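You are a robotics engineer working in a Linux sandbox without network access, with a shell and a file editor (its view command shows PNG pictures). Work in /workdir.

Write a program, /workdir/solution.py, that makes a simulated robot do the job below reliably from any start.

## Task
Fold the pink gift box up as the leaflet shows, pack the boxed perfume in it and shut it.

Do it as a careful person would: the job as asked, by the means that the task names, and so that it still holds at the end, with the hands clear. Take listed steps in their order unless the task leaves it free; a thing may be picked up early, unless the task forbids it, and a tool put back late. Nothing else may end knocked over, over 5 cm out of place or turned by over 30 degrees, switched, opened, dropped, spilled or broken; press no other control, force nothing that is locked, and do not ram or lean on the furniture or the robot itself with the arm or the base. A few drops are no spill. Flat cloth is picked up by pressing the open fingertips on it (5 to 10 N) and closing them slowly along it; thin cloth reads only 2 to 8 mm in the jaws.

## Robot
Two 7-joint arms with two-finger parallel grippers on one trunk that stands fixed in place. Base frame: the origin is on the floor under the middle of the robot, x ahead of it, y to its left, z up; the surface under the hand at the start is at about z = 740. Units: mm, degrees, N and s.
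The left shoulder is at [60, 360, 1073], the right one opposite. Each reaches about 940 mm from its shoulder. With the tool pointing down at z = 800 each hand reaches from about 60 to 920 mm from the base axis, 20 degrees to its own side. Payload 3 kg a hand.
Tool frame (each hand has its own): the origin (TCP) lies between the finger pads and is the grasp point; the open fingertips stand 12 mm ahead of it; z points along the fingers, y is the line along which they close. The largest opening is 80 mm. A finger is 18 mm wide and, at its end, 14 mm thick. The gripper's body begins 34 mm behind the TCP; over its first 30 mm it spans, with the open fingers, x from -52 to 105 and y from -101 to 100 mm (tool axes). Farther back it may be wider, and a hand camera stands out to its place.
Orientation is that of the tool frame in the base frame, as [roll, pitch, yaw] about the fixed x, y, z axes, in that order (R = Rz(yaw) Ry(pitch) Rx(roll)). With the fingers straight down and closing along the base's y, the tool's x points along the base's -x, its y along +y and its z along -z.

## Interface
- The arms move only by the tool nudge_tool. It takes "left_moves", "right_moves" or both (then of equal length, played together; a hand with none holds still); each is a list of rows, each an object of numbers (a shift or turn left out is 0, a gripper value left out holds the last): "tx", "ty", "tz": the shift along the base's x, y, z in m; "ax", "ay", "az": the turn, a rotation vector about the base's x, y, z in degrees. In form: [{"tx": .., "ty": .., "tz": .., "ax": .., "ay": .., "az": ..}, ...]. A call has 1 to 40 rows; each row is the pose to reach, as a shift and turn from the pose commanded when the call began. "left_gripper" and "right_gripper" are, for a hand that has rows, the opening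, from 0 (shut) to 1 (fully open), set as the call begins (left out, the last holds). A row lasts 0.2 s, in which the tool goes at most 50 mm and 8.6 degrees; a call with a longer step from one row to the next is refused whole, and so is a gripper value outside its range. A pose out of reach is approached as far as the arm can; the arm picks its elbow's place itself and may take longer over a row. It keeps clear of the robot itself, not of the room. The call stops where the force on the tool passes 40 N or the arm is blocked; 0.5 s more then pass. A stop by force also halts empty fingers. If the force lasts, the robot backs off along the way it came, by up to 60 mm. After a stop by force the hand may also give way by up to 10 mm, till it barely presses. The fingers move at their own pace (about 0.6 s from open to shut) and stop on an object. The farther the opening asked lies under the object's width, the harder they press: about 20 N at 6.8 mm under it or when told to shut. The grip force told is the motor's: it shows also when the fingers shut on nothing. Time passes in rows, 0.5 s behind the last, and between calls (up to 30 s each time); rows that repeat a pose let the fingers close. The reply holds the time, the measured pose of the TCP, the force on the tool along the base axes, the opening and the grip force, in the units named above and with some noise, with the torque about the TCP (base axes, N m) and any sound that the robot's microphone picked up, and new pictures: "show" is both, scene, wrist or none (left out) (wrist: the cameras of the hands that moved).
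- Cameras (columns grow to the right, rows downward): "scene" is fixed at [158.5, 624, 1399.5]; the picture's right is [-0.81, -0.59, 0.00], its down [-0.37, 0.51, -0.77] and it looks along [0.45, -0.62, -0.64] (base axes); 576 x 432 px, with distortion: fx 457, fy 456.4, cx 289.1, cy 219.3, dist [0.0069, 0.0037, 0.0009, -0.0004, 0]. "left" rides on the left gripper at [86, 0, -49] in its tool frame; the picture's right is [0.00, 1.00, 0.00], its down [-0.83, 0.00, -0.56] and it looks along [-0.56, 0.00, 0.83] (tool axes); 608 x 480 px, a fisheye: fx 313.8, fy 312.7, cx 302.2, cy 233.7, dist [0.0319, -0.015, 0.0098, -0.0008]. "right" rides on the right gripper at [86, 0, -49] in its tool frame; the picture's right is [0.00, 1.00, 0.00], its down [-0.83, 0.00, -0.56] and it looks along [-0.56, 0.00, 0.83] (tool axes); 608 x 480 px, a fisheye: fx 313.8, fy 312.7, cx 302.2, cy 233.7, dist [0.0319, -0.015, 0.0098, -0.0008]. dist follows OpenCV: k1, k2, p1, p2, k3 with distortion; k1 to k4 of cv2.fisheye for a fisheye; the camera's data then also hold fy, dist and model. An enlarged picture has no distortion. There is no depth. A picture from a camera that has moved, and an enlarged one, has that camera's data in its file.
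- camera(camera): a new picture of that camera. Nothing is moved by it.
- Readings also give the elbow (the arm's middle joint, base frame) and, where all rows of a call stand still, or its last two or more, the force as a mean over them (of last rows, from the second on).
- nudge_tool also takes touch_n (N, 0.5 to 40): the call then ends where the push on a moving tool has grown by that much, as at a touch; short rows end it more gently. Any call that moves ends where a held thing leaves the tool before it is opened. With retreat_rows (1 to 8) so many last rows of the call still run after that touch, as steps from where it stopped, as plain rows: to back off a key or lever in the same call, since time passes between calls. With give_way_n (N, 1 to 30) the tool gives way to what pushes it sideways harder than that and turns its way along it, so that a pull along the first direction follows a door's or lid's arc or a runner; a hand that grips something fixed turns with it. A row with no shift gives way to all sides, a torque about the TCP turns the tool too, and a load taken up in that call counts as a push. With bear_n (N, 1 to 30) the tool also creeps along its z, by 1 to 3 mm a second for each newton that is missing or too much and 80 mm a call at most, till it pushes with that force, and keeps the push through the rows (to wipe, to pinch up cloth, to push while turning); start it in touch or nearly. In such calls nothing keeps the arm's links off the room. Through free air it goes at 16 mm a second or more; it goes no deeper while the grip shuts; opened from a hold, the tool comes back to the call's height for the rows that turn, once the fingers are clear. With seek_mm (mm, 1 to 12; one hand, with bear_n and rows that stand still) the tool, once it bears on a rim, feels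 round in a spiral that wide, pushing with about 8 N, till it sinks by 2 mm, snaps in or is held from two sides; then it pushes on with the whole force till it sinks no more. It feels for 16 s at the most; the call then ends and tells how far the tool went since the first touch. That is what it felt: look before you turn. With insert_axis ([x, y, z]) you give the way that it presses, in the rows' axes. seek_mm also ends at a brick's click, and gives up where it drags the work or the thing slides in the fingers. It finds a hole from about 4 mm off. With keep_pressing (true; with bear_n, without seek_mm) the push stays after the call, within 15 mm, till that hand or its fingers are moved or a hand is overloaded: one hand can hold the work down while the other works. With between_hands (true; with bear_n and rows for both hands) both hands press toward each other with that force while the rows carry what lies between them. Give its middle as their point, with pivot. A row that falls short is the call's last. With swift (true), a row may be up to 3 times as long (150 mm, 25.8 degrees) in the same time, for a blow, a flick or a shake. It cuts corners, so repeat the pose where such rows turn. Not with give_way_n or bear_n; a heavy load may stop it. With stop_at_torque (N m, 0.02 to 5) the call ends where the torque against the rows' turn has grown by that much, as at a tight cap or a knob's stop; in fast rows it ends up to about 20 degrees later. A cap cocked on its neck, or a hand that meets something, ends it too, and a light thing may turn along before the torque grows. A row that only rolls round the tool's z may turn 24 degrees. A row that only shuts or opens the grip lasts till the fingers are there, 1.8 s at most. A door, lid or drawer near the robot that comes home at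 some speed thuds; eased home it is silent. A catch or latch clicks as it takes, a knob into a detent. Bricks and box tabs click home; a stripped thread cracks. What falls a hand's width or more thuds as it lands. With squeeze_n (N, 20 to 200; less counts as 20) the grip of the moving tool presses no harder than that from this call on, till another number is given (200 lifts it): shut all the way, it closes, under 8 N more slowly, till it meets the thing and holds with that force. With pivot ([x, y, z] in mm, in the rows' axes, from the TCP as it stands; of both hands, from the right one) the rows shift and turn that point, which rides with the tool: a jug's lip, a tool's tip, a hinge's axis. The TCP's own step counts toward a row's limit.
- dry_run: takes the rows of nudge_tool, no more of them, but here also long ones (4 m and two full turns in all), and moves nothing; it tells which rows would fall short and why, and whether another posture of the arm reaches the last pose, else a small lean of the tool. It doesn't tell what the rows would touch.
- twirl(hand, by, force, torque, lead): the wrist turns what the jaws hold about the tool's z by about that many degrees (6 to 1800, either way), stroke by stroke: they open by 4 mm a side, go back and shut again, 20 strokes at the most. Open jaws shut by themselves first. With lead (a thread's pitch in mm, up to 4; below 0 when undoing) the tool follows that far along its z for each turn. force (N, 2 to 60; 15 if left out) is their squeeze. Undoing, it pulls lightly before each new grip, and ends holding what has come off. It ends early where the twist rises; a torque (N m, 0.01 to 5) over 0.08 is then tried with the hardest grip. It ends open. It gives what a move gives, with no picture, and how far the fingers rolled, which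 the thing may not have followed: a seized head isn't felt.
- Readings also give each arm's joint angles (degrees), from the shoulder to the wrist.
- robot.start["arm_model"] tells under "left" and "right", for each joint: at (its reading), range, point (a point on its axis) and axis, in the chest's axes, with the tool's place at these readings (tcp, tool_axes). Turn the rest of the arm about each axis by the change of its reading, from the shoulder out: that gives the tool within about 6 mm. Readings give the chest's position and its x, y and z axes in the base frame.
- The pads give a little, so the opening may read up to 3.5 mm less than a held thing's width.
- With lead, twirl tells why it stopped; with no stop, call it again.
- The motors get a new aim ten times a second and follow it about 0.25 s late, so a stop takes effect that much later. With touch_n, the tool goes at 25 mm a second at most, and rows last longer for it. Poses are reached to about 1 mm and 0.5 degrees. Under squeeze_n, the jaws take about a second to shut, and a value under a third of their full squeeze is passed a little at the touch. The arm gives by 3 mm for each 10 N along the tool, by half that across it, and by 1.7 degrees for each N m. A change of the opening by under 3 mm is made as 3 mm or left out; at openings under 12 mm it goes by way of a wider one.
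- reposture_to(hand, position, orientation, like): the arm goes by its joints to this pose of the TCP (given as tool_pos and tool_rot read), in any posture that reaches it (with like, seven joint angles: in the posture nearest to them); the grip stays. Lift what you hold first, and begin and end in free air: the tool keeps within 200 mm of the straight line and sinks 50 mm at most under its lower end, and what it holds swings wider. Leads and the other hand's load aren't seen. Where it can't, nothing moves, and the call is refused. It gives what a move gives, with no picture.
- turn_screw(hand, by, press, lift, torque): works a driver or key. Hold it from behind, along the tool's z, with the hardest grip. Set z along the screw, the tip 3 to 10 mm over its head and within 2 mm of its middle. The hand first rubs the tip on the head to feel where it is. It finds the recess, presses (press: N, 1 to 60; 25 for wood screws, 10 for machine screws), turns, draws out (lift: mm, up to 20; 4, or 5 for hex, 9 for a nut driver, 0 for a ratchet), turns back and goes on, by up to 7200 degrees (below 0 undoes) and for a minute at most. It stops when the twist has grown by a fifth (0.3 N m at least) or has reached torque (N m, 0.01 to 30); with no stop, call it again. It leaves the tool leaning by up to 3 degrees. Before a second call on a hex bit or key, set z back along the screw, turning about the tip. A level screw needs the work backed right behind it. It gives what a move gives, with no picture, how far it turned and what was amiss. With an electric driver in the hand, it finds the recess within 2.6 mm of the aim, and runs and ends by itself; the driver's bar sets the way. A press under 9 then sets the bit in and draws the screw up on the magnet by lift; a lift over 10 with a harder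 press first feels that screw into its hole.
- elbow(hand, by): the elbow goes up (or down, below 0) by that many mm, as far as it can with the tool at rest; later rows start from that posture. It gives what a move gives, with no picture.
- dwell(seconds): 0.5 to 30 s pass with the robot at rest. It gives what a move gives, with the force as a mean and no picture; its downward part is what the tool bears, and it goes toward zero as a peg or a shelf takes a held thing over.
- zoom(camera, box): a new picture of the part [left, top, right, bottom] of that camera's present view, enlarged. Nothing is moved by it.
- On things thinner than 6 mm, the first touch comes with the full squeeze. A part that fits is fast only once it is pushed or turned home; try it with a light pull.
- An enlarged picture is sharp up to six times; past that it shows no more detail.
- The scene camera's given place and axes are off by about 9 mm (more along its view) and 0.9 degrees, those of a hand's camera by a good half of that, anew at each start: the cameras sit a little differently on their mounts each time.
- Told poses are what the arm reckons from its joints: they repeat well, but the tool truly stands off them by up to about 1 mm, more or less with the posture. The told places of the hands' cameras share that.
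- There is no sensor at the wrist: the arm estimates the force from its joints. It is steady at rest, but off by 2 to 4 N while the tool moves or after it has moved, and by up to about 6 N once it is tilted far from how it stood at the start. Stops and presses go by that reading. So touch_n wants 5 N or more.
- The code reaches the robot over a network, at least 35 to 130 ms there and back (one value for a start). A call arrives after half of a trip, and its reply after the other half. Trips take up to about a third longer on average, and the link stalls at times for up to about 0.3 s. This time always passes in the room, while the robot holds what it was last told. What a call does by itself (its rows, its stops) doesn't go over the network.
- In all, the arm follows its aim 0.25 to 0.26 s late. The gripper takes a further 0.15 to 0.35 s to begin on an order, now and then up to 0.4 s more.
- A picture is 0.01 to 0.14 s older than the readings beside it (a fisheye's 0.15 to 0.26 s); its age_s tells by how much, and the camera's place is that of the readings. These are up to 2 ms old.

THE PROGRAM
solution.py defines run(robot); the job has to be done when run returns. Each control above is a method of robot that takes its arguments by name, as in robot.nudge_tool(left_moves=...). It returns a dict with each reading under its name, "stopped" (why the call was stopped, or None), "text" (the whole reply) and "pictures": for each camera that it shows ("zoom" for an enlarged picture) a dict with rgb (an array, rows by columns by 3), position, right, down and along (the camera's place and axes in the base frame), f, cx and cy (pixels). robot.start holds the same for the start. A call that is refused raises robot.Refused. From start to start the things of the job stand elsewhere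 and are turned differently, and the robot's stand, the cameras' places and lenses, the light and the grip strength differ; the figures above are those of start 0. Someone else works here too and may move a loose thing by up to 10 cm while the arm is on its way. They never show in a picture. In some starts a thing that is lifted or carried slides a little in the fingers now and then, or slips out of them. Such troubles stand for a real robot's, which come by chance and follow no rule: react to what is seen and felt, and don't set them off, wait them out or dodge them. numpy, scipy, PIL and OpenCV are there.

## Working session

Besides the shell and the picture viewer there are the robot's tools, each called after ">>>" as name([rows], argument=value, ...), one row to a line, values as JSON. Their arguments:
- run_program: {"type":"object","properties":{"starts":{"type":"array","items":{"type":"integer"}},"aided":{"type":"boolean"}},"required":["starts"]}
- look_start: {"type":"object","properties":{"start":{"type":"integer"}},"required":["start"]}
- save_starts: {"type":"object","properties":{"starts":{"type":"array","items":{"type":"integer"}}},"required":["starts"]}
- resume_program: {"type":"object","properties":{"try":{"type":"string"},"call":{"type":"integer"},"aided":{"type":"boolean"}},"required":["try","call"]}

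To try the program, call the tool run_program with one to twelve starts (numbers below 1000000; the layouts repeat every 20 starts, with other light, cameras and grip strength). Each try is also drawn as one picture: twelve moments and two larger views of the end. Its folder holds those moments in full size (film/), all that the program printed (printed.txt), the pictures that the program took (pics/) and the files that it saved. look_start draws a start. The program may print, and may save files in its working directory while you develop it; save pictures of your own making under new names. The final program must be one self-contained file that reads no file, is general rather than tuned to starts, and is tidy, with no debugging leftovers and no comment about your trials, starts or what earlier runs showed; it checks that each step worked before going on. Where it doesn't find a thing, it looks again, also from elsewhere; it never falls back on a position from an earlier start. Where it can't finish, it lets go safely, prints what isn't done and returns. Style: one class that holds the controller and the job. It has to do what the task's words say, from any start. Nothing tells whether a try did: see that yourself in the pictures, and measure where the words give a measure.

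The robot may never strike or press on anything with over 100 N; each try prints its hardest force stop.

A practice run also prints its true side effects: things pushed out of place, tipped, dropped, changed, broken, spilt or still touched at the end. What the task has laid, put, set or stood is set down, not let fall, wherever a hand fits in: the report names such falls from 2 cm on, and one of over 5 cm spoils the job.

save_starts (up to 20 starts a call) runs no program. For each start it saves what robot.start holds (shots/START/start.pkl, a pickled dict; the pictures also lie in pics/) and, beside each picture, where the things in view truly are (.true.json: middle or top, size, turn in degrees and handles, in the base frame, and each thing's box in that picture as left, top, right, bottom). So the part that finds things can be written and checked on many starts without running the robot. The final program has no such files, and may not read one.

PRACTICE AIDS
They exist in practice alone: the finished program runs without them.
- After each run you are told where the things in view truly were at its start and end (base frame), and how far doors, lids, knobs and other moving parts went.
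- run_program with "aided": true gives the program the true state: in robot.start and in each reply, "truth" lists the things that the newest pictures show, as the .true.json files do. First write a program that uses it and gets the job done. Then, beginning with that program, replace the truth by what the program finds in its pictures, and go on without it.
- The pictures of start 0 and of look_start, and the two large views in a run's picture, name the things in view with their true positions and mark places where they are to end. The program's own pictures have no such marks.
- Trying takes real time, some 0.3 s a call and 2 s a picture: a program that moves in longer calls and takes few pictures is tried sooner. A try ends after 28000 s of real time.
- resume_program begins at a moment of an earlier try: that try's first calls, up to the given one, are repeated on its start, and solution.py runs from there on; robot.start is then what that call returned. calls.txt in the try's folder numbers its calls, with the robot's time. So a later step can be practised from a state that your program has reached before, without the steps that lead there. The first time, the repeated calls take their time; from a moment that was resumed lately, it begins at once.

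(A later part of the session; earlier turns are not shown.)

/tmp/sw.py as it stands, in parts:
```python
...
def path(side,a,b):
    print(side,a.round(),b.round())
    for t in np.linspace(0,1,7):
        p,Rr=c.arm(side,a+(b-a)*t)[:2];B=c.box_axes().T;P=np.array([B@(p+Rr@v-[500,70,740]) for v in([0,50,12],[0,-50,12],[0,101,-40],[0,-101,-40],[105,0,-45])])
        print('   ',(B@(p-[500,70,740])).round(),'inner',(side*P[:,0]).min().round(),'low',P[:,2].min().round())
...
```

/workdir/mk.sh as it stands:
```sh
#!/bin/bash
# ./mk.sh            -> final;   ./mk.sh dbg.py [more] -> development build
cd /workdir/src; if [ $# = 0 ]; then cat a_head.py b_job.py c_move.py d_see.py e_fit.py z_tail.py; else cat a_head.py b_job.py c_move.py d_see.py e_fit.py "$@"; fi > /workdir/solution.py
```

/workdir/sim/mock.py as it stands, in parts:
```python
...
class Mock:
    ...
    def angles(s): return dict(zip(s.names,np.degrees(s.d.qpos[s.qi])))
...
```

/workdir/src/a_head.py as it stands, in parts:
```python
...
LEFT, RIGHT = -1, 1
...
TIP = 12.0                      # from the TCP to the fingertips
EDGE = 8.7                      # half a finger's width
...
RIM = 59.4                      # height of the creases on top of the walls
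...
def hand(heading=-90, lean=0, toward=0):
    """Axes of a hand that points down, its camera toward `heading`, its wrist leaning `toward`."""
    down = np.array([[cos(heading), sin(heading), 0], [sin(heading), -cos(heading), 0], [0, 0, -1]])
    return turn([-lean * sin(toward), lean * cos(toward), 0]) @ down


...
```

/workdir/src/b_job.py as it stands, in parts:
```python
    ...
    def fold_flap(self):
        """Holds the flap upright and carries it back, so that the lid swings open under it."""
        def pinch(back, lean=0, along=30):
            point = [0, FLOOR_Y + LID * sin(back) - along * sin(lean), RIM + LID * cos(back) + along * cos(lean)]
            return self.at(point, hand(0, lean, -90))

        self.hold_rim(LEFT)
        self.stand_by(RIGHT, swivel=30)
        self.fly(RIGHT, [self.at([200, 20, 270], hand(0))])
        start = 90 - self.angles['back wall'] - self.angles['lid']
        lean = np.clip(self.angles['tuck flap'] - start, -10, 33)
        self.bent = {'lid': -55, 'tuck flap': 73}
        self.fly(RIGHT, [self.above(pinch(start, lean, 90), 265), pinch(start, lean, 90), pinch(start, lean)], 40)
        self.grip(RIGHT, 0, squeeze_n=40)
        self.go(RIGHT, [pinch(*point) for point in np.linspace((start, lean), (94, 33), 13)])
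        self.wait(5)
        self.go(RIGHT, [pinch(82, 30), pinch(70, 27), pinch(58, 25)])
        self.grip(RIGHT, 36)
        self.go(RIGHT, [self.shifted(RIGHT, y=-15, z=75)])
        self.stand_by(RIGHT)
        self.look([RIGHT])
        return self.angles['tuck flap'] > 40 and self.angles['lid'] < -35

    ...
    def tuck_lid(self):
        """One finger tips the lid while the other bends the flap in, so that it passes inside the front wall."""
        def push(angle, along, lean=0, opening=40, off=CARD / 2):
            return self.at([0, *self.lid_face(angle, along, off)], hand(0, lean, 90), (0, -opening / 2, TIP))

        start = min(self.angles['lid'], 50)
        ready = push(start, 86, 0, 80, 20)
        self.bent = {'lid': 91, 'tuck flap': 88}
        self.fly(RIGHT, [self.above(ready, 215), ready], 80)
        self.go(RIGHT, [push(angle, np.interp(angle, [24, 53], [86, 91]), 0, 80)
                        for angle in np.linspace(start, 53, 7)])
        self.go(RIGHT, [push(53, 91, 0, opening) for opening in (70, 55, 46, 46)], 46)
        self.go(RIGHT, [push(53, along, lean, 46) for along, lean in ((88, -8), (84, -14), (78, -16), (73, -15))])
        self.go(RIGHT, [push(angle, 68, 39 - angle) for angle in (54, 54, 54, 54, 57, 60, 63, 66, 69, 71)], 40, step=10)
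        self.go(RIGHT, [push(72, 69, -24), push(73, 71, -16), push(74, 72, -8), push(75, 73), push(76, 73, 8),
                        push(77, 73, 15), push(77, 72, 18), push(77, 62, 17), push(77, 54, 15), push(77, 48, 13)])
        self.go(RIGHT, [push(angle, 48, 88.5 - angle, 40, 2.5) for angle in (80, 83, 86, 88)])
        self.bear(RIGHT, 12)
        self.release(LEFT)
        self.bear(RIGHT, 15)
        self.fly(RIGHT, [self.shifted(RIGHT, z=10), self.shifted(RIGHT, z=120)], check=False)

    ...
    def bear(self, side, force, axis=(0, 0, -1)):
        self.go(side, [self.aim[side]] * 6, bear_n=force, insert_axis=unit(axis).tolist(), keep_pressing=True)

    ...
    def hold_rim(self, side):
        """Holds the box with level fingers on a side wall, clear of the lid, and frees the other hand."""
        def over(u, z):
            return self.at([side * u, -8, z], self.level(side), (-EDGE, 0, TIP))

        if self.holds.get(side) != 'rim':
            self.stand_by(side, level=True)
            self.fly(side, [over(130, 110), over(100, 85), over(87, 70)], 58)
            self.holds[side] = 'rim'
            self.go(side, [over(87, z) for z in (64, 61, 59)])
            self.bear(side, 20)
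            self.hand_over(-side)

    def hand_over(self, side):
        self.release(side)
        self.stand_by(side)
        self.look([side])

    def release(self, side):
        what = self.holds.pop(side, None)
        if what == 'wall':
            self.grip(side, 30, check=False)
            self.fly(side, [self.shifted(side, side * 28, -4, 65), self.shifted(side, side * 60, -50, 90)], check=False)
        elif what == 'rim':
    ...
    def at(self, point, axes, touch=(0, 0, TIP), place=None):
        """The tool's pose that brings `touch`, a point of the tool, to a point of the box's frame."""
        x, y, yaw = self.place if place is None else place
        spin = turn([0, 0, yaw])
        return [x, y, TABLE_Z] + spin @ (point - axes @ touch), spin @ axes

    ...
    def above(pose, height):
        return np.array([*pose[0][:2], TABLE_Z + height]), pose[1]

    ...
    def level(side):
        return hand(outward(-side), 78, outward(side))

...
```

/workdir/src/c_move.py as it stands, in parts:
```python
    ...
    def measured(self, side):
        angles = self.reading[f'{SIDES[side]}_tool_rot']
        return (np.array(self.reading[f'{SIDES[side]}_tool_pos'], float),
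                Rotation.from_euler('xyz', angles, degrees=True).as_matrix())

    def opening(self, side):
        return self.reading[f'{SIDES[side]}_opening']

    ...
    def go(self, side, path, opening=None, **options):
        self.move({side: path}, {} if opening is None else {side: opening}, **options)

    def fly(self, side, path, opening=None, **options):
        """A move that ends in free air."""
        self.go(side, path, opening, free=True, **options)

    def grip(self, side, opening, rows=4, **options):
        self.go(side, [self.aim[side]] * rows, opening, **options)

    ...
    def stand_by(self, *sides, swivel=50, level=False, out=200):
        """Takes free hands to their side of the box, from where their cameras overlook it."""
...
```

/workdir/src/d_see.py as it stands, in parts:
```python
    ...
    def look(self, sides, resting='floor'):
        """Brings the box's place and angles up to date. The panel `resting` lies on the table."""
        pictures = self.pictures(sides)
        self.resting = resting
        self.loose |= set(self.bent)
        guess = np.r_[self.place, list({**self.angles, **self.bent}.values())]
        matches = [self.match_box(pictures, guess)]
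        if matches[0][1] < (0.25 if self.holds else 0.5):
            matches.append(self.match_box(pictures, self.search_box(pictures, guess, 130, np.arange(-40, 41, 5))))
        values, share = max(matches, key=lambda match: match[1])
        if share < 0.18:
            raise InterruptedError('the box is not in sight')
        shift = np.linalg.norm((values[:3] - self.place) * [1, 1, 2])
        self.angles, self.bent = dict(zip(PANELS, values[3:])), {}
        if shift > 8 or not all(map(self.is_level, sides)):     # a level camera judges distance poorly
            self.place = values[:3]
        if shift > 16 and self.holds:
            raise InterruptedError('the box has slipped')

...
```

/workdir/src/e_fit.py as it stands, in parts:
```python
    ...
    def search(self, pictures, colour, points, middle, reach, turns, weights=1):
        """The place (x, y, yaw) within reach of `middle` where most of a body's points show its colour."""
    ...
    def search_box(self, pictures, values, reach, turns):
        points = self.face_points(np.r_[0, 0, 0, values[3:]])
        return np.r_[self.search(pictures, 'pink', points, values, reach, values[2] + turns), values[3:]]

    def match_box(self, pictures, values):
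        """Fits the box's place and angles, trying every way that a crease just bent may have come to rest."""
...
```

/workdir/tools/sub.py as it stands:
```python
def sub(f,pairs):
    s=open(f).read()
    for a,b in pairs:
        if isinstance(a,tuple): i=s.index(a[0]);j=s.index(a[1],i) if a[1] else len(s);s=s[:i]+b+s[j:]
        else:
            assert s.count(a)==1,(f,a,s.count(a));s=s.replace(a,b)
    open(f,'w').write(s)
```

View /workdir/view/a.png

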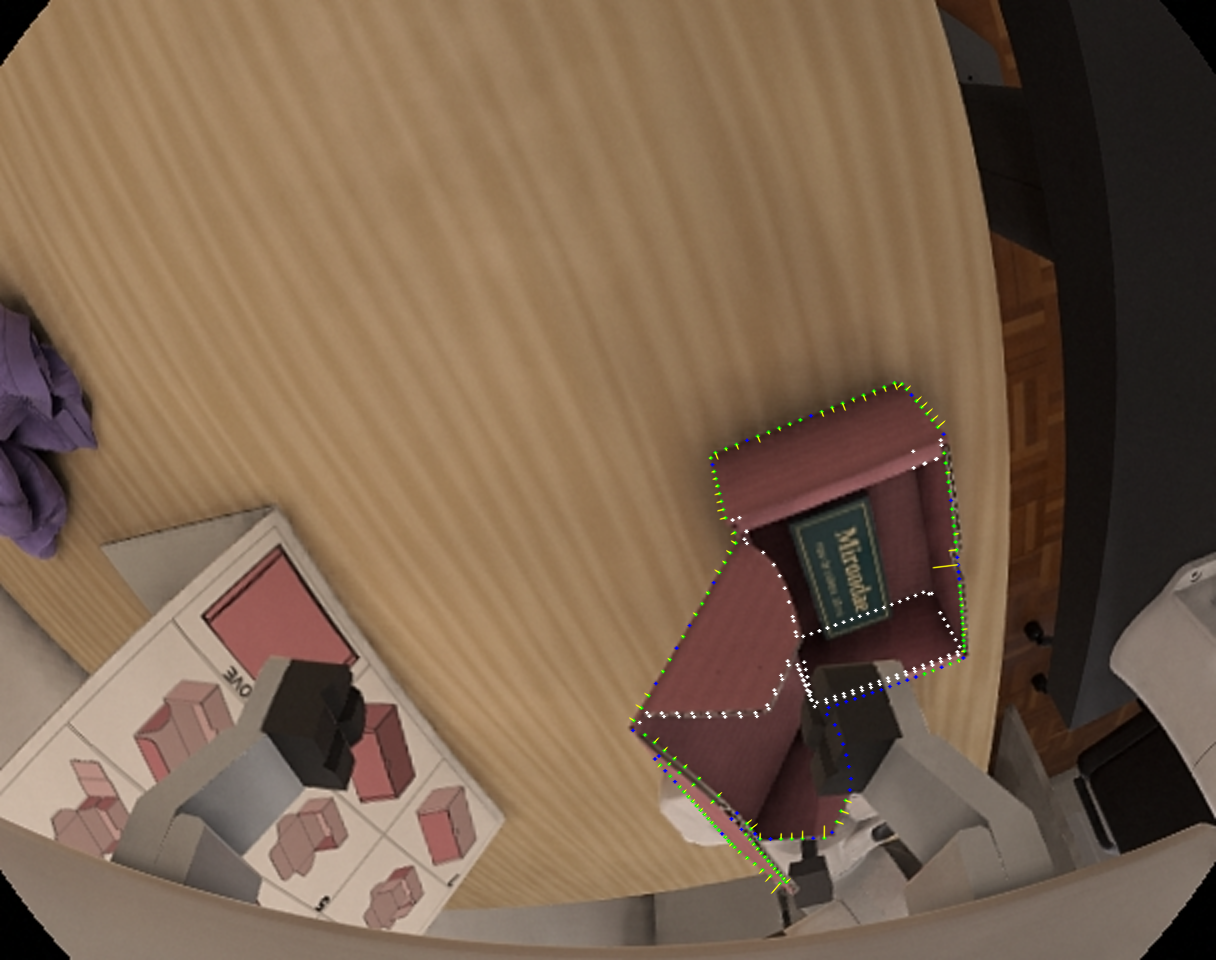

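```bash
cd /workdir && cp -r src old/src_047 && python3 - <<'E'
import sys;sys.path.insert(0,'tools')
from sub import sub
sub('/workdir/src/b_job.py',[('''        """Holds the box with level fingers on a side wall, clear of the lid, and frees the other hand."""
        def over(u, z):
            return self.at([side * u, -8, z], self.level(side), (-EDGE, 0, TIP))

        if self.holds.get(side) != 'rim':
            self.stand_by(side, level=True)
            self.fly(side, [over(130, 110), over(100, 85), over(87, 70)], 58)
            self.holds[side] = 'rim'
            self.go(side, [over(87, z) for z in (64, 61, 59)])
            self.bear(side, 20)
            self.hand_over(-side)
''','''        """Holds the box with level fingers on a side wall, clear of the lid, and frees the other hand.

        The narrow rim creeps under the fingers, so every step sets them on it anew.
        """
        def over(z, u=86):
            return self.at([side * u, -8, z], self.level(side), (-EDGE, 0, TIP))

        if self.holds.get(side) == 'rim':
            self.hand_over(-side)
            self.aim[side] = self.measured(side)
            self.fly(side, [self.above(self.aim[side], 86)] * 2)
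        else:
            self.stand_by(side, level=True)
            self.fly(side, [over(110, 130), over(85, 100), over(70)], 58)
        self.holds[side] = 'rim'
        self.go(side, [over(z) for z in (70, 67, 64, 61, 59)])
        self.bear(side, 20)
        if abs(self.measured(side)[0][2] - over(RIM)[0][2]) > 6:
            raise InterruptedError('the fingers are not on the rim')
        if -side in self.holds:
            self.hand_over(-side)
'''),
('''        self.hold_rim(LEFT)
        self.stand_by(RIGHT)
        self.look([RIGHT])
        if self.angles['lid'] < 0:''','''        self.hold_rim(LEFT)
        if self.angles['lid'] < 0:''')])
sub('/workdir/src/d_see.py',[('''        guess = np.r_[self.place, list({**self.angles, **self.bent}.values())]
        matches = [self.match_box(pictures, guess)]
        if matches[0][1] < (0.25 if self.holds else 0.5):
            matches.append(self.match_box(pictures, self.search_box(pictures, guess, 130, np.arange(-40, 41, 5))))
        values, share = max(matches, key=lambda match: match[1])
        if share < 0.18:''','''        expected, before = (np.r_[self.place, list({**self.angles, **bent}.values())] for bent in (self.bent, {}))
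        matches = [self.match_box(pictures, expected)]
        if matches[0][1] < (0.33 if self.holds else 0.5):
            matches += [self.match_box(pictures, self.search_box(pictures, guess, reach, np.arange(-40, 41, 5)))
                        for guess, reach in ((expected, 130), (before, 180))]
        values, share = max(matches, key=lambda match: match[1])
        if share < 0.24:''')])
sub('/workdir/src/c_move.py',[('''        """A move that ends in free air."""
''','''        """A move that ends in free air. The jaws may be slow to close, so they go first."""
        if opening is not None and opening < self.opening(side) - 15:
            self.grip(side, opening, rows=1)
''')])
E
grep -n "hold_rim" src/b_job.py; grep -n "self.fly(" src/*.py | grep -E "\], [0-9]+|, [0-9]+\)$"
```

```text
229:            (self.hold_panel if side == RIGHT else self.hold_rim)(-side)
322:            self.hold_rim(-side)
342:        self.hold_rim(LEFT)
364:        self.hold_rim(LEFT)
389:        self.hold_rim(LEFT)
493:    def hold_rim(self, side):
src/b_job.py:93:        self.fly(LEFT, [self.at([-200, 200, 170], hand(-90, 35, 180))], 80)
src/b_job.py:129:        self.fly(LEFT, [self.above(push(start, 10), 110), push(start, 10)], 50)
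src/b_job.py:149:        self.fly(LEFT, [behind(y - 40, max(z + 60, 210)), behind(y + 12, z + 20), behind(y + 12, z - 15)], 0)
src/b_job.py:175:        self.fly(side, [self.above(push(-8, 100, 25, 0, 8), 90), push(-8, 85, 25, 0, 8), push(-8, 45, 13, 0, 8)], 50)
src/b_job.py:200:        self.fly(side, [push(-8, 41, z, 10) for z in (90, 30, 13)], 40)
src/b_job.py:218:        self.fly(side, [self.at([side * 190, 110, 260], hand()), behind(y + 25, 250), behind(y + 25, z - 18)], 0)
src/b_job.py:259:        self.fly(side, [self.above(ready, 120)], 0)
src/b_job.py:286:        self.fly(side, [self.above(over(85, tilt), 130), over(85, tilt)], 48)
src/b_job.py:326:        self.fly(side, [push(0, 90, 12), push(0, 42, 10)], 40)
src/b_job.py:348:        self.fly(RIGHT, [self.above(pinch(start, lean, 90), 265), pinch(start, lean, 90), pinch(start, lean)], 40)
src/b_job.py:379:        self.fly(RIGHT, [self.at([-15, -20, 145], hand(0))], 80)
src/b_job.py:407:        self.fly(RIGHT, [self.above(push(start, 15), 225), push(start, 15)], 40)
src/b_job.py:422:        self.fly(RIGHT, [self.above(ready, 215), ready], 80)
src/b_job.py:471:            self.fly(side, [self.at([side * 190, 0, 100], axes)], 66)
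src/b_job.py:482:        self.fly(side, [self.wall_grasp(side, y, 70), self.wall_grasp(side, y), self.wall_grasp(side)], 40)
src/b_job.py:504:            self.fly(side, [self.above(self.aim[side], 86)] * 2)
src/b_job.py:507:            self.fly(side, [over(110, 130), over(85, 100), over(70)], 58)
src/b_job.py:542:            self.fly(RIGHT, [over(z)], 62 if self.is_perfume_at_box() else 76)
src/c_move.py:100:                self.fly(side, [pose(side)] * 2, 80)
src/d_see.py:83:                self.fly(RIGHT, [self.above(self.aim[RIGHT], 240), pose], 80)
```

```bash
cd /workdir && python3 - <<'E'
import sys;sys.path.insert(0,'tools')
from sub import sub
sub('/workdir/src/b_job.py',[('''        if self.holds.get(side) == 'rim':
            self.hand_over(-side)
''','''        if self.holds.get(side) == 'rim':
'''),
('''        self.hold_rim(LEFT)
        if self.angles['lid'] < 0:''','''        self.stand_by(RIGHT)
        self.look([RIGHT])
        self.hold_rim(LEFT)
        if self.angles['lid'] < 0:''')])
E
./mk.sh dbg.py; python3 -m py_compile solution.py && echo ok
```

```text
ok
```

>>> run_program(starts=[116,117,119,103], aided=true)

```text
start 116: the program ran to its end; ended at 705 s after 392 calls; force stops 0; side effects: none; picture: runs/050_start116/film.png
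truly, at the start (base frame, mm): pink gift box middle [496.0, 251.0, 741.0], turned -138.0 degrees; boxed perfume middle [490.0, -116.0, 756.0], turned 56.0 degrees; pink gift box inside top [499.0, 248.0, 743.0], turned -138.0 degrees; pink gift box tuck flap middle [659.0, 72.0, 741.0], turned to -0.0 degrees (shut 90.0, open 0.0); pink gift box left front ear middle [521.0, 385.0, 741.0], turned to -0.0 degrees (shut 90.0, open 0.0); pink gift box right lid wing middle [535.0, 63.0, 741.0], turned to 0.0 degrees (shut 90.0, open 0.0); pink gift box lid middle [607.0, 129.0, 741.0], turned to -0.0 degrees (shut 90.0, open 0.0); pink gift box front wall middle [440.0, 312.0, 741.0], turned to 0.0 degrees (shut 90.0, open 0.0); pink gift box left outer wall middle [583.0, 330.0, 741.0], turned to -0.0 degrees (shut 90.0, open 0.0); pink gift box left wall top middle [607.0, 352.0, 741.0], turned to 0.0 degrees (shut 90.0, open 0.0); pink gift box left lid wing middle [680.0, 195.0, 741.0], turned to 0.0 degrees (shut 90.0, open 0.0); pink gift box left inner wall middle [630.0, 373.0, 741.0], turned to 0.0 degrees (shut 90.0, open 0.0); pink gift box right front ear middle [361.0, 238.0, 741.0], turned to -0.0 degrees (shut 90.0, open 0.0); pink gift box right back ear middle [471.0, 118.0, 741.0], turned to 0.0 degrees (shut 90.0, open 0.0); pink gift box back wall middle [552.0, 190.0, 741.0], turned to -0.0 degrees (shut 90.0, open 0.0); pink gift box left back ear middle [631.0, 264.0, 741.0], turned to 0.0 degrees (shut 90.0, open 0.0)
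truly, at the end (base frame, mm): pink gift box middle [500.0, 75.0, 741.0], turned -91.0 degrees; pink gift box right wall top middle [500.0, -10.0, 800.0], turned to 87.3 degrees (shut 90.0, open 0.0); pink gift box left wall top middle [501.0, 160.0, 799.0], turned to 93.8 degrees (shut 90.0, open 0.0); pink gift box right outer wall middle [500.0, -14.0, 771.0], turned to 89.5 degrees (shut 90.0, open 0.0); pink gift box right lid wing middle [501.0, -1.0, 776.0], turned to 92.1 degrees (shut 90.0, open 0.0); pink gift box right inner wall middle [500.0, -7.0, 771.0], turned to 91.9 degrees (shut 90.0, open 0.0); pink gift box left outer wall middle [501.0, 163.0, 771.0], turned to 89.5 degrees (shut 90.0, open 0.0); pink gift box left inner wall middle [501.0, 156.0, 771.0], turned to 85.5 degrees (shut 90.0, open 0.0); pink gift box left lid wing middle [502.0, 151.0, 776.0], turned to 92.8 degrees (shut 90.0, open 0.0); pink gift box lid middle [501.0, 75.0, 797.0], turned to 91.5 degrees (shut 90.0, open 0.0); pink gift box front wall middle [446.0, 75.0, 770.0], turned to 89.4 degrees (shut 90.0, open 0.0); pink gift box tuck flap middle [449.0, 75.0, 769.0], turned to 88.1 degrees (shut 90.0, open 0.0); pink gift box back wall middle [554.0, 74.0, 771.0], turned to 91.0 degrees (shut 90.0, open 0.0); gift box leaflet middle [851.0, 266.0, 873.0], turned -87.0 degrees; blue lead middle [661.0, -382.0, 742.0]; blue plug middle [764.0, -344.0, 745.0], turned -88.0 degrees
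truly, parts that move: pink gift box tuck flap turns from 90 (shut) to 0 (open) degrees: -0 at the start, -6.5 to 126.5 on the way, 88.1 at the end; pink gift box left front ear turns from 90 (shut) to 0 (open) degrees: -0 at the start, -16.9 to 146.8 on the way, 89.5 at the end; pink gift box right lid wing turns from 90 (shut) to 0 (open) degrees: 0 at the start, 0 to 158.8 on the way, 92.1 at the end; pink gift box lid turns from 90 (shut) to 0 (open) degrees: -0 at the start, -92.5 to 91.5 on the way, 91.5 at the end; pink gift box front wall turns from 90 (shut) to 0 (open) degrees: 0 at the start, 0 to 144.2 on the way, 89.4 at the end; pink gift box left outer wall turns from 90 (shut) to 0 (open) degrees: -0 at the start, -0 to 90.4 on the way, 89.5 at the end; pink gift box left wall top turns from 90 (shut) to 0 (open) degrees: 0 at the start, -0.2 to 98.9 on the way, 93.8 at the end; pink gift box left lid wing turns from 90 (shut) to 0 (open) degrees: 0 at the start, -0.8 to 169.6 on the way, 92.8 at the end
The perfume is packed and the box is shut.

start 117: the program ran to its end; ended at 702 s after 390 calls; force stops 1, the hardest at 40 N; side effects: none; picture: runs/050_start117/film.png
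truly, at the start (base frame, mm): pink gift box middle [597.0, 159.0, 741.0], turned -85.0 degrees; boxed perfume middle [672.0, -133.0, 756.0], turned 69.0 degrees; pink gift box inside top [601.0, 159.0, 743.0], turned -85.0 degrees; pink gift box left wall top middle [585.0, 308.0, 741.0], turned to 0.0 degrees (shut 90.0, open 0.0); pink gift box left outer wall middle [587.0, 276.0, 741.0], turned to -0.0 degrees (shut 90.0, open 0.0); pink gift box left front ear middle [507.0, 260.0, 741.0], turned to -0.0 degrees (shut 90.0, open 0.0); pink gift box left inner wall middle [582.0, 340.0, 741.0], turned to 0.0 degrees (shut 90.0, open 0.0); pink gift box left back ear middle [669.0, 274.0, 741.0], turned to 0.0 degrees (shut 90.0, open 0.0); pink gift box front wall middle [515.0, 152.0, 741.0], turned to 0.0 degrees (shut 90.0, open 0.0); pink gift box back wall middle [680.0, 166.0, 741.0], turned to -0.0 degrees (shut 90.0, open 0.0); pink gift box left lid wing middle [753.0, 270.0, 741.0], turned to 0.0 degrees (shut 90.0, open 0.0); pink gift box lid middle [761.0, 172.0, 741.0], turned to -0.0 degrees (shut 90.0, open 0.0); pink gift box right front ear middle [524.0, 44.0, 741.0], turned to -0.0 degrees (shut 90.0, open 0.0); pink gift box right outer wall middle [607.0, 42.0, 741.0], turned to -0.0 degrees (shut 90.0, open 0.0); pink gift box right back ear middle [687.0, 57.0, 741.0], turned to 0.0 degrees (shut 90.0, open 0.0); pink gift box right inner wall middle [612.0, -22.0, 741.0], turned to 0.0 degrees (shut 90.0, open 0.0)
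truly, at the end (base frame, mm): pink gift box middle [539.0, 82.0, 742.0], turned -91.0 degrees; pink gift box right wall top middle [537.0, -4.0, 800.0], turned to 87.9 degrees (shut 90.0, open 0.0); pink gift box left wall top middle [540.0, 167.0, 799.0], turned to 94.9 degrees (shut 90.0, open 0.0); pink gift box right outer wall middle [537.0, -7.0, 771.0], turned to 89.5 degrees (shut 90.0, open 0.0); pink gift box right lid wing middle [538.0, 6.0, 776.0], turned to 93.8 degrees (shut 90.0, open 0.0); pink gift box right inner wall middle [537.0, 0.0, 771.0], turned to 91.4 degrees (shut 90.0, open 0.0); pink gift box left outer wall middle [540.0, 170.0, 771.0], turned to 89.5 degrees (shut 90.0, open 0.0); pink gift box left inner wall middle [540.0, 163.0, 770.0], turned to 84.4 degrees (shut 90.0, open 0.0); pink gift box left lid wing middle [541.0, 157.0, 776.0], turned to 95.3 degrees (shut 90.0, open 0.0); pink gift box lid middle [539.0, 82.0, 797.0], turned to 91.5 degrees (shut 90.0, open 0.0); pink gift box front wall middle [484.0, 82.0, 770.0], turned to 89.4 degrees (shut 90.0, open 0.0); pink gift box tuck flap middle [487.0, 82.0, 769.0], turned to 88.0 degrees (shut 90.0, open 0.0); pink gift box back wall middle [592.0, 81.0, 771.0], turned to 91.0 degrees (shut 90.0, open 0.0)
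truly, parts that move: pink gift box left wall top turns from 90 (shut) to 0 (open) degrees: 0 at the start, -0.2 to 99 on the way, 94.9 at the end; pink gift box left outer wall turns from 90 (shut) to 0 (open) degrees: -0 at the start, -0.1 to 90.4 on the way, 89.5 at the end; pink gift box left front ear turns from 90 (shut) to 0 (open) degrees: -0 at the start, -17.5 to 148.5 on the way, 89.5 at the end; pink gift box left inner wall turns from 90 (shut) to 0 (open) degrees: 0 at the start, 0 to 108.9 on the way, 84.4 at the end; pink gift box left back ear turns from 90 (shut) to 0 (open) degrees: 0 at the start, -15.7 to 143.8 on the way, 89.5 at the end; pink gift box front wall turns from 90 (shut) to 0 (open) degrees: 0 at the start, 0 to 144.4 on the way, 89.4 at the end; pink gift box back wall turns from 90 (shut) to 0 (open) degrees: -0 at the start, -0.9 to 143.4 on the way, 91 at the end; pink gift box left lid wing turns from 90 (shut) to 0 (open) degrees: 0 at the start, -0.1 to 164.3 on the way, 95.3 at the end
The perfume is packed and the box is shut.

start 119: the program ran to its end; ended at 743 s after 410 calls; force stops 1, the hardest at 40 N; side effects: none; picture: runs/050_start119/film.png
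truly, at the start (base frame, mm): pink gift box middle [394.0, 106.0, 741.0], turned -118.0 degrees; boxed perfume middle [406.0, -233.0, 756.0], turned 38.0 degrees; pink gift box inside top [398.0, 104.0, 743.0], turned -118.0 degrees; pink gift box right lid wing middle [493.0, -58.0, 741.0], turned to 0.0 degrees (shut 90.0, open 0.0); pink gift box left inner wall middle [480.0, 266.0, 741.0], turned to 0.0 degrees (shut 90.0, open 0.0); pink gift box right back ear middle [415.0, -28.0, 741.0], turned to 0.0 degrees (shut 90.0, open 0.0); pink gift box left wall top middle [465.0, 238.0, 741.0], turned to 0.0 degrees (shut 90.0, open 0.0); pink gift box left back ear middle [517.0, 163.0, 741.0], turned to 0.0 degrees (shut 90.0, open 0.0); pink gift box left outer wall middle [450.0, 210.0, 741.0], turned to -0.0 degrees (shut 90.0, open 0.0); pink gift box tuck flap middle [608.0, -8.0, 741.0], turned to -0.0 degrees (shut 90.0, open 0.0); pink gift box lid middle [539.0, 29.0, 741.0], turned to -0.0 degrees (shut 90.0, open 0.0); pink gift box left lid wing middle [586.0, 115.0, 741.0], turned to 0.0 degrees (shut 90.0, open 0.0); pink gift box right inner wall middle [308.0, -54.0, 741.0], turned to 0.0 degrees (shut 90.0, open 0.0); pink gift box right wall top middle [323.0, -26.0, 741.0], turned to 0.0 degrees (shut 90.0, open 0.0); pink gift box left front ear middle [373.0, 240.0, 741.0], turned to -0.0 degrees (shut 90.0, open 0.0); pink gift box right outer wall middle [339.0, 3.0, 741.0], turned to -0.0 degrees (shut 90.0, open 0.0)
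truly, at the end (base frame, mm): pink gift box middle [457.0, 77.0, 741.0], turned -88.0 degrees; pink gift box right wall top middle [460.0, -8.0, 800.0], turned to 87.9 degrees (shut 90.0, open 0.0); pink gift box left wall top middle [455.0, 162.0, 799.0], turned to 94.4 degrees (shut 90.0, open 0.0); pink gift box right outer wall middle [460.0, -11.0, 771.0], turned to 89.5 degrees (shut 90.0, open 0.0); pink gift box right lid wing middle [460.0, 1.0, 776.0], turned to 90.7 degrees (shut 90.0, open 0.0); pink gift box right inner wall middle [460.0, -4.0, 771.0], turned to 91.4 degrees (shut 90.0, open 0.0); pink gift box left outer wall middle [455.0, 166.0, 771.0], turned to 89.5 degrees (shut 90.0, open 0.0); pink gift box left inner wall middle [455.0, 159.0, 771.0], turned to 84.9 degrees (shut 90.0, open 0.0); pink gift box left lid wing middle [456.0, 152.0, 776.0], turned to 95.2 degrees (shut 90.0, open 0.0); pink gift box lid middle [458.0, 77.0, 797.0], turned to 91.5 degrees (shut 90.0, open 0.0); pink gift box front wall middle [403.0, 76.0, 770.0], turned to 89.4 degrees (shut 90.0, open 0.0); pink gift box tuck flap middle [406.0, 76.0, 769.0], turned to 88.0 degrees (shut 90.0, open 0.0); pink gift box back wall middle [511.0, 79.0, 771.0], turned to 91.0 degrees (shut 90.0, open 0.0); gift box leaflet middle [806.0, 84.0, 873.0], turned -102.0 degrees
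truly, parts that move: pink gift box right lid wing turns from 90 (shut) to 0 (open) degrees: 0 at the start, -0.2 to 159.8 on the way, 90.7 at the end; pink gift box left inner wall turns from 90 (shut) to 0 (open) degrees: 0 at the start, 0 to 108.2 on the way, 84.9 at the end; pink gift box right back ear turns from 90 (shut) to 0 (open) degrees: 0 at the start, -18.7 to 144.1 on the way, 89.5 at the end; pink gift box left wall top turns from 90 (shut) to 0 (open) degrees: 0 at the start, -0.2 to 99.1 on the way, 94.4 at the end; pink gift box left back ear turns from 90 (shut) to 0 (open) degrees: 0 at the start, -18.7 to 141.8 on the way, 89.5 at the end; pink gift box left outer wall turns from 90 (shut) to 0 (open) degrees: -0 at the start, -0 to 90.4 on the way, 89.5 at the end; pink gift box tuck flap turns from 90 (shut) to 0 (open) degrees: -0 at the start, -6.6 to 126.6 on the way, 88 at the end; pink gift box lid turns from 90 (shut) to 0 (open) degrees: -0 at the start, -92.6 to 91.5 on the way, 91.5 at the end
The perfume is packed and the box is shut.

start 103: the program ran to its end; ended at 710 s after 408 calls; force stops 0; side effects: none; picture: runs/050_start103/film.png
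truly, at the start (base frame, mm): pink gift box middle [447.0, 87.0, 741.0], turned -55.0 degrees; boxed perfume middle [438.0, -158.0, 756.0], turned 4.0 degrees; pink gift box inside top [450.0, 89.0, 743.0], turned -55.0 degrees; pink gift box left back ear middle [451.0, 223.0, 741.0], turned to 0.0 degrees (shut 90.0, open 0.0); pink gift box left lid wing middle [525.0, 262.0, 741.0], turned to 0.0 degrees (shut 90.0, open 0.0); pink gift box back wall middle [515.0, 135.0, 741.0], turned to -0.0 degrees (shut 90.0, open 0.0); pink gift box lid middle [581.0, 182.0, 741.0], turned to -0.0 degrees (shut 90.0, open 0.0); pink gift box left outer wall middle [379.0, 183.0, 741.0], turned to -0.0 degrees (shut 90.0, open 0.0); pink gift box left wall top middle [360.0, 209.0, 741.0], turned to 0.0 degrees (shut 90.0, open 0.0); pink gift box tuck flap middle [645.0, 227.0, 741.0], turned to -0.0 degrees (shut 90.0, open 0.0); pink gift box left inner wall middle [342.0, 235.0, 741.0], turned to 0.0 degrees (shut 90.0, open 0.0); pink gift box right inner wall middle [552.0, -61.0, 741.0], turned to 0.0 degrees (shut 90.0, open 0.0); blue plug middle [723.0, -470.0, 745.0], turned -89.0 degrees; pink gift box right lid wing middle [638.0, 102.0, 741.0], turned to 0.0 degrees (shut 90.0, open 0.0); pink gift box right back ear middle [576.0, 45.0, 741.0], turned to 0.0 degrees (shut 90.0, open 0.0); purple pyjama top middle [896.0, -282.0, 784.0], its own corners (two of the hem, then the upper outer ends) [[990.0, -272.0, 743.0], [886.0, -302.0, 742.0], [974.0, -152.0, 752.0], [966.0, -341.0, 741.0]], the middle of its top edge [786.0, -253.0, 744.0], 12% lying open
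truly, at the end (base frame, mm): pink gift box right wall top middle [500.0, -7.0, 800.0], turned to 87.6 degrees (shut 90.0, open 0.0); pink gift box left wall top middle [505.0, 164.0, 799.0], turned to 94.2 degrees (shut 90.0, open 0.0); pink gift box right outer wall middle [500.0, -10.0, 771.0], turned to 89.5 degrees (shut 90.0, open 0.0); pink gift box right lid wing middle [502.0, 2.0, 776.0], turned to 91.9 degrees (shut 90.0, open 0.0); pink gift box right inner wall middle [501.0, -3.0, 771.0], turned to 91.6 degrees (shut 90.0, open 0.0); pink gift box left outer wall middle [505.0, 167.0, 771.0], turned to 89.5 degrees (shut 90.0, open 0.0); pink gift box left inner wall middle [505.0, 160.0, 771.0], turned to 85.1 degrees (shut 90.0, open 0.0); pink gift box left lid wing middle [506.0, 154.0, 776.0], turned to 93.3 degrees (shut 90.0, open 0.0); pink gift box lid middle [503.0, 79.0, 797.0], turned to 91.5 degrees (shut 90.0, open 0.0); pink gift box front wall middle [449.0, 80.0, 770.0], turned to 89.4 degrees (shut 90.0, open 0.0); pink gift box tuck flap middle [452.0, 80.0, 769.0], turned to 88.0 degrees (shut 90.0, open 0.0); pink gift box back wall middle [556.0, 77.0, 771.0], turned to 91.0 degrees (shut 90.0, open 0.0); gift box leaflet middle [822.0, 93.0, 873.0], turned -90.0 degrees
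truly, parts that move: pink gift box left back ear turns from 90 (shut) to 0 (open) degrees: 0 at the start, -16.1 to 143.5 on the way, 89.5 at the end; pink gift box left lid wing turns from 90 (shut) to 0 (open) degrees: 0 at the start, 0 to 166.3 on the way, 93.3 at the end; pink gift box back wall turns from 90 (shut) to 0 (open) degrees: -0 at the start, -0.7 to 143.6 on the way, 91 at the end; pink gift box lid turns from 90 (shut) to 0 (open) degrees: -0 at the start, -92.4 to 91.5 on the way, 91.5 at the end; pink gift box left outer wall turns from 90 (shut) to 0 (open) degrees: -0 at the start, -0 to 90.4 on the way, 89.5 at the end; pink gift box left wall top turns from 90 (shut) to 0 (open) degrees: 0 at the start, -0.2 to 99.4 on the way, 94.2 at the end; pink gift box tuck flap turns from 90 (shut) to 0 (open) degrees: -0 at the start, -6.6 to 126.3 on the way, 88 at the end; pink gift box left inner wall turns from 90 (shut) to 0 (open) degrees: 0 at the start, 0 to 108.9 on the way, 85.1 at the end
The perfume is packed and the box is shut.
```

```bash
cd /workdir && cat > tools/rim.py <<'E'
import sys,re,glob
for f in sorted(glob.glob(f'/workdir/runs/{sys.argv[1]}_*/log.txt')):
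    print('==',f.split('/')[-2]);on=False
    for l in open(f):
        if 'STOP' in l and 'left the tool' not in l or 'FAILED' in l: print('  !!',l[:170].strip())
        if 'hold_rim' in l and 'bear' in l or re.search(r'raise_lid:\d+ t=\d+ L p=',l) or 'tuck_lid' in l and len(sys.argv)>2:
            print('  ',re.sub(r' (r[ti]|li|TUCK|rw)=\d+','',l.strip())[:170] if len(sys.argv)<3 else re.sub(r' (r[ti]|li|lt|rw)=\d+','',l.strip())[:190])
E
python3 tools/rim.py 050 v
```

```text
== 050_start103
   [308] hold_rim:632 t=540 L p=-96,-8,71 o=57.7 F=-2,-0,21 R F=-2,2,16 bear=20 | lw=93 | d=-0,1,-1
   [330] hold_rim:632 t=578 L p=-94,-8,70 o=57.7 F=1,-1,20 bear=20 | lw=94 | d=-3,-1,0
   [351] hold_rim:632 t=618 L p=-94,-9,71 o=57.7 F=1,1,20 bear=20 | LID=-55 TUCK=73 lw=93 | d=0,-1,0
   [381] hold_rim:632 t=657 L p=-94,-8,71 o=57.7 F=1,0,18 bear=20 | LID=-55 TUCK=73 lw=93 | d=1,-1,0
   [385] raise_lid:532 t=669 L p=-94,-8,71 o=57.7 F=1,-1,19 R p=-1,1,134 o=39.7 F=-1,2,1 | LID=44 TUCK=73 lw=93 | d=1,-1,0
   [390] tuck_lid:545 t=678 L F=0,1,20 R p=-1,24,159 o=79.5 F=0,1,1 | LID=7 TUCK=73 lw=93 | d=0,-0,0
   [391] tuck_lid:546 t=680 L F=-0,1,20 R p=0,-57,128 o=79.8 F=1,2,1 | LID=51 TUCK=73 lw=93 | d=0,-0,0
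   [392] tuck_lid:548 t=682 L F=0,1,20 R p=0,-40,128 o=48.1 F=-1,2,2 | LID=51 TUCK=73 lw=93 | d=0,-0,0
   [393] tuck_lid:549 t=683 L F=0,1,20 R p=-0,-28,111 o=45.2 F=-1,-1,3 | LID=51 TUCK=101 lw=93 | d=0,-0,0
   [394] tuck_lid:550 t=686 L F=-0,1,20 R p=-0,-33,83 o=40.6 F=-1,-2,2 | LID=69 TUCK=115 lw=93 | d=0,-0,0
   [395] tuck_lid:551 t=688 L F=-0,0,20 R p=0,-9,88 o=39.7 F=1,-1,-0 | LID=77 TUCK=100 lw=93 | d=0,-0,0
   [396] tuck_lid:553 t=690 L F=0,1,20 R p=0,-14,76 o=39.7 F=0,-0,1 | LID=87 TUCK=92 lw=93 | d=0,-0,0
   [397] tuck_lid:554 t=691 L F=0,1,20 R p=0,-14,71 o=39.7 F=3,0,12 bear=12 | TUCK=88 lw=93 | d=0,-0,0
   [400] tuck_lid:556 t=696 R p=-0,-14,71 o=39.1 F=2,-2,14 bear=15 | TUCK=88 lw=93 | d=0,-0,0
   [401] tuck_lid:557 t=697 R p=1,-14,185 o=39.7 F=-0,-0,-0 | TUCK=88 lw=93 | d=0,-0,-0
== 050_start116
   [292] hold_rim:632 t=531 L p=-95,-8,72 o=57.8 F=-3,-1,19 R F=-1,-1,14 bear=20 | lw=93 | d=0,2,-1
   [314] hold_rim:632 t=569 L p=-94,-8,71 o=57.8 F=-2,-1,19 bear=20 | lw=93 | d=-1,-0,-0
   [335] hold_rim:632 t=611 L p=-94,-8,72 o=57.8 F=-1,-0,22 bear=20 | LID=-55 TUCK=73 lw=93 | d=0,-0,0
   [365] hold_rim:632 t=652 L p=-95,-9,70 o=57.8 F=-6,0,19 bear=20 | LID=-55 TUCK=73 lw=93 | d=3,-1,-0
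   [369] raise_lid:532 t=664 L p=-95,-9,70 o=57.8 F=-4,-0,20 R p=0,2,133 o=39.8 F=-1,0,2 | LID=43 TUCK=73 lw=93 | d=3,-1,-0
   [374] tuck_lid:545 t=673 L F=-5,-2,21 R p=-1,24,160 o=79.7 F=-0,-0,-0 | LID=7 TUCK=73 lw=93 | d=1,-0,0
   [375] tuck_lid:546 t=675 L F=-5,-1,20 R p=1,-57,128 o=79.9 F=-0,1,1 | LID=51 TUCK=73 lw=93 | d=1,-0,0
   [376] tuck_lid:548 t=676 L F=-5,-1,20 R p=1,-40,127 o=60.1 F=0,-1,0 | LID=48 TUCK=73 lw=93 | d=1,-0,0
   [377] tuck_lid:549 t=678 L F=-5,0,21 R p=1,-28,111 o=45.5 F=-2,-0,1 | LID=50 TUCK=102 lw=93 | d=1,-0,0
   [378] tuck_lid:550 t=681 L F=-5,-0,21 R p=0,-33,84 o=39.4 F=0,-0,3 | LID=69 TUCK=117 lw=93 | d=1,-0,0
   [379] tuck_lid:551 t=683 L F=-5,-0,21 R p=1,-8,88 o=39.1 F=0,0,1 | LID=77 TUCK=100 lw=93 | d=1,-0,0
   [380] tuck_lid:553 t=685 L F=-5,-0,21 R p=0,-13,76 o=39.1 F=-1,1,2 | LID=87 TUCK=92 lw=93 | d=1,-0,0
   [381] tuck_lid:554 t=686 L F=-5,-0,20 R p=0,-13,71 o=38.7 F=2,-2,11 bear=12 | TUCK=88 lw=93 | d=1,-0,0
   [384] tuck_lid:556 t=691 R p=-0,-13,71 o=38.9 F=1,-2,15 bear=15 | TUCK=88 lw=93 | d=0,-0,0
   [385] tuck_lid:557 t=692 R p=1,-13,185 o=39.1 F=-1,1,-1 | TUCK=88 lw=93 | d=1,-0,1
== 050_start117
  !! [205] press:418 t=386 L p=-52,-54,44 o=2.9 F=1,0,0 R p=83,1,30 o=9.9 F=0,-1,1 STOP stopped (right hand):  at 40 N  | B=82 lfe=85 lbe=83 rt=66 ri=113 | d=-2,-1,-0
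   [290] hold_rim:632 t=529 L p=-94,-8,71 o=57.4 F=3,-4,20 R F=1,2,14 bear=20 | lw=95 | d=-3,-1,-0
   [312] hold_rim:632 t=568 L p=-93,-8,71 o=57.4 F=2,-2,19 bear=20 | lw=96 | d=-2,-0,-0 tilt=1
   [333] hold_rim:632 t=608 L p=-94,-8,71 o=57.4 F=2,-2,20 bear=20 | LID=-55 TUCK=74 lw=95 | d=-2,-1,0 tilt=1
   [363] hold_rim:632 t=648 L p=-95,-8,72 o=57.4 F=1,0,18 bear=20 | LID=-56 TUCK=74 lw=95 | d=-2,-1,0
   [367] raise_lid:532 t=660 L p=-94,-7,71 o=57.4 F=3,-0,21 R p=0,3,133 o=39.8 F=2,2,1 | LID=43 TUCK=74 lw=95 | d=-2,-2,-0
   [372] tuck_lid:545 t=669 L F=1,0,19 R p=-1,25,159 o=79.8 F=1,-1,0 | LID=7 TUCK=74 lw=95 | d=-0,-2,-0
   [373] tuck_lid:546 t=671 L F=1,0,19 R p=1,-57,128 o=80.0 F=1,2,1 | LID=51 TUCK=74 lw=95 | d=-0,-2,-0
   [374] tuck_lid:548 t=672 L F=1,0,19 R p=1,-40,128 o=60.4 F=0,2,0 | LID=47 TUCK=74 lw=95 | d=-0,-2,-0
   [375] tuck_lid:549 t=674 L F=1,-0,21 R p=1,-29,112 o=45.8 F=0,-1,2 | LID=50 TUCK=101 lw=95 | d=-0,-2,-0
   [376] tuck_lid:550 t=676 L F=1,-2,20 R p=0,-33,84 o=38.9 F=1,1,0 | LID=68 TUCK=118 lw=95 | d=-0,-2,-0
   [377] tuck_lid:551 t=679 L F=1,-1,20 R p=1,-9,88 o=41.1 F=-1,-1,0 | LID=76 TUCK=100 lw=95 | d=-0,-2,-0
   [378] tuck_lid:553 t=681 L F=1,-1,20 R p=0,-13,77 o=41.1 F=0,1,2 | LID=86 TUCK=93 lw=95 | d=-0,-2,-0
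   [379] tuck_lid:554 t=682 L F=1,-0,20 R p=0,-13,71 o=40.9 F=3,-1,12 bear=12 | TUCK=88 lw=95 | d=-0,-2,-0
   [382] tuck_lid:556 t=687 R p=-0,-13,71 o=40.7 F=2,-3,14 bear=15 | TUCK=88 lw=95 | d=-1,-1,-1
   [383] tuck_lid:557 t=688 R p=1,-13,185 o=41.1 F=0,2,-1 | TUCK=88 lw=95 | d=-0,-1,-0
== 050_start119
  !! [277] press:417 t=507 L p=-85,0,29 o=10.2 F=0,-2,0 R F=0,1,-0 bear=24 STOP stopped in row 2 (left hand):  at 40 N  | B=88 lt=77 rt=88 li=102 | d=-0,0,-0
   [310] hold_rim:632 t=568 L p=-95,-8,72 o=57.0 F=-1,-0,20 R F=-2,-1,-0 bear=20 | lw=95 | d=-1,1,-0
   [332] hold_rim:632 t=606 L p=-94,-8,71 o=57.0 F=0,1,20 bear=20 | lw=95 | d=-3,0,-0
   [353] hold_rim:632 t=650 L p=-94,-8,71 o=57.0 F=-1,1,22 bear=20 | LID=-55 TUCK=73 lw=95 | d=-0,1,0
   [383] hold_rim:632 t=690 L p=-93,-8,71 o=57.0 F=0,1,22 bear=20 | LID=-55 TUCK=73 lw=95 | d=1,1,-0
   [387] raise_lid:532 t=702 L p=-94,-8,72 o=57.0 F=1,-1,20 R p=0,3,134 o=40.2 F=-1,1,1 | LID=44 TUCK=73 lw=95 | d=1,1,-0
   [392] tuck_lid:545 t=710 L F=-0,-0,20 R p=-1,25,158 o=80.1 F=-1,-0,-0 | LID=7 TUCK=73 lw=95 | d=1,0,-0
   [393] tuck_lid:546 t=712 L F=0,-1,19 R p=0,-58,128 o=80.1 F=0,-1,0 | LID=52 TUCK=73 lw=95 | d=1,0,-0
   [394] tuck_lid:548 t=714 L F=2,-0,20 R p=0,-40,128 o=60.3 F=-1,-1,-1 | LID=48 TUCK=73 lw=95 | d=1,0,-0
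   [395] tuck_lid:549 t=716 L F=0,0,21 R p=0,-29,111 o=45.6 F=0,-1,2 | LID=51 TUCK=99 lw=95 | d=1,0,-0
   [396] tuck_lid:550 t=718 L F=1,1,22 R p=0,-33,84 o=39.0 F=1,-2,0 | LID=69 TUCK=116 lw=95 | d=1,0,-0
   [397] tuck_lid:551 t=722 L F=-0,-1,21 R p=0,-9,88 o=41.1 F=-1,0,-1 | LID=77 TUCK=100 lw=95 | d=1,0,-0
   [398] tuck_lid:553 t=723 L F=0,-1,21 R p=0,-14,76 o=41.1 F=-1,-0,2 | LID=87 TUCK=92 lw=95 | d=1,0,-0
   [399] tuck_lid:554 t=725 L F=-0,-1,20 R p=0,-14,71 o=41.1 F=2,-2,12 bear=12 | TUCK=88 lw=95 | d=1,0,-0
   [402] tuck_lid:556 t=729 R p=0,-14,71 o=40.8 F=3,-3,15 bear=15 | TUCK=88 lw=95 | d=1,0,-0
   [403] tuck_lid:557 t=730 R p=0,-14,185 o=41.1 F=-1,1,0 | TUCK=88 lw=95 | d=1,0,-0
```

```bash
cd /workdir && python3 - <<'E'
import sys;sys.path.insert(0,'tools')
from sub import sub
sub('/workdir/src/b_job.py',[('''        def over(z, u=86):
            return self.at([side * u, -8, z], self.level(side), (-EDGE, 0, TIP))

        if self.holds.get(side) == 'rim':''','''        over = partial(self.over_rim, side)
        if self.holds.get(side) == 'rim':'''),
('''        if abs(self.measured(side)[0][2] - over(RIM)[0][2]) > 6:
            raise InterruptedError('the fingers are not on the rim')
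        if -side in self.holds:
            self.hand_over(-side)
''','''        self.check_rim(side)
        if -side in self.holds:
            self.hand_over(-side)

    def over_rim(self, side, z, u=86):
        return self.at([side * u, -8, z], self.level(side), (-EDGE, 0, TIP))

    def check_rim(self, side):
        if abs(self.measured(side)[0][2] - self.over_rim(side, RIM)[0][2]) > 6:
            raise InterruptedError('the fingers are not on the rim')
'''),
('''        self.bent = {'lid': 91, 'tuck flap': 88}
        self.fly(RIGHT, [self.above(ready, 215), ready], 80)
''','''        self.fly(RIGHT, [self.above(ready, 215), ready], 80)
        self.check_rim(LEFT)
        self.bent = {'lid': 91, 'tuck flap': 88}
''')])
E
./mk.sh; python3 -m py_compile solution.py && awk 'length>120' solution.py | wc -l; python3 -m pyflakes solution.py 2>&1 | head; cp solution.py old/final_051.py
```

```text
0
python3.13: No module named pyflakes
```

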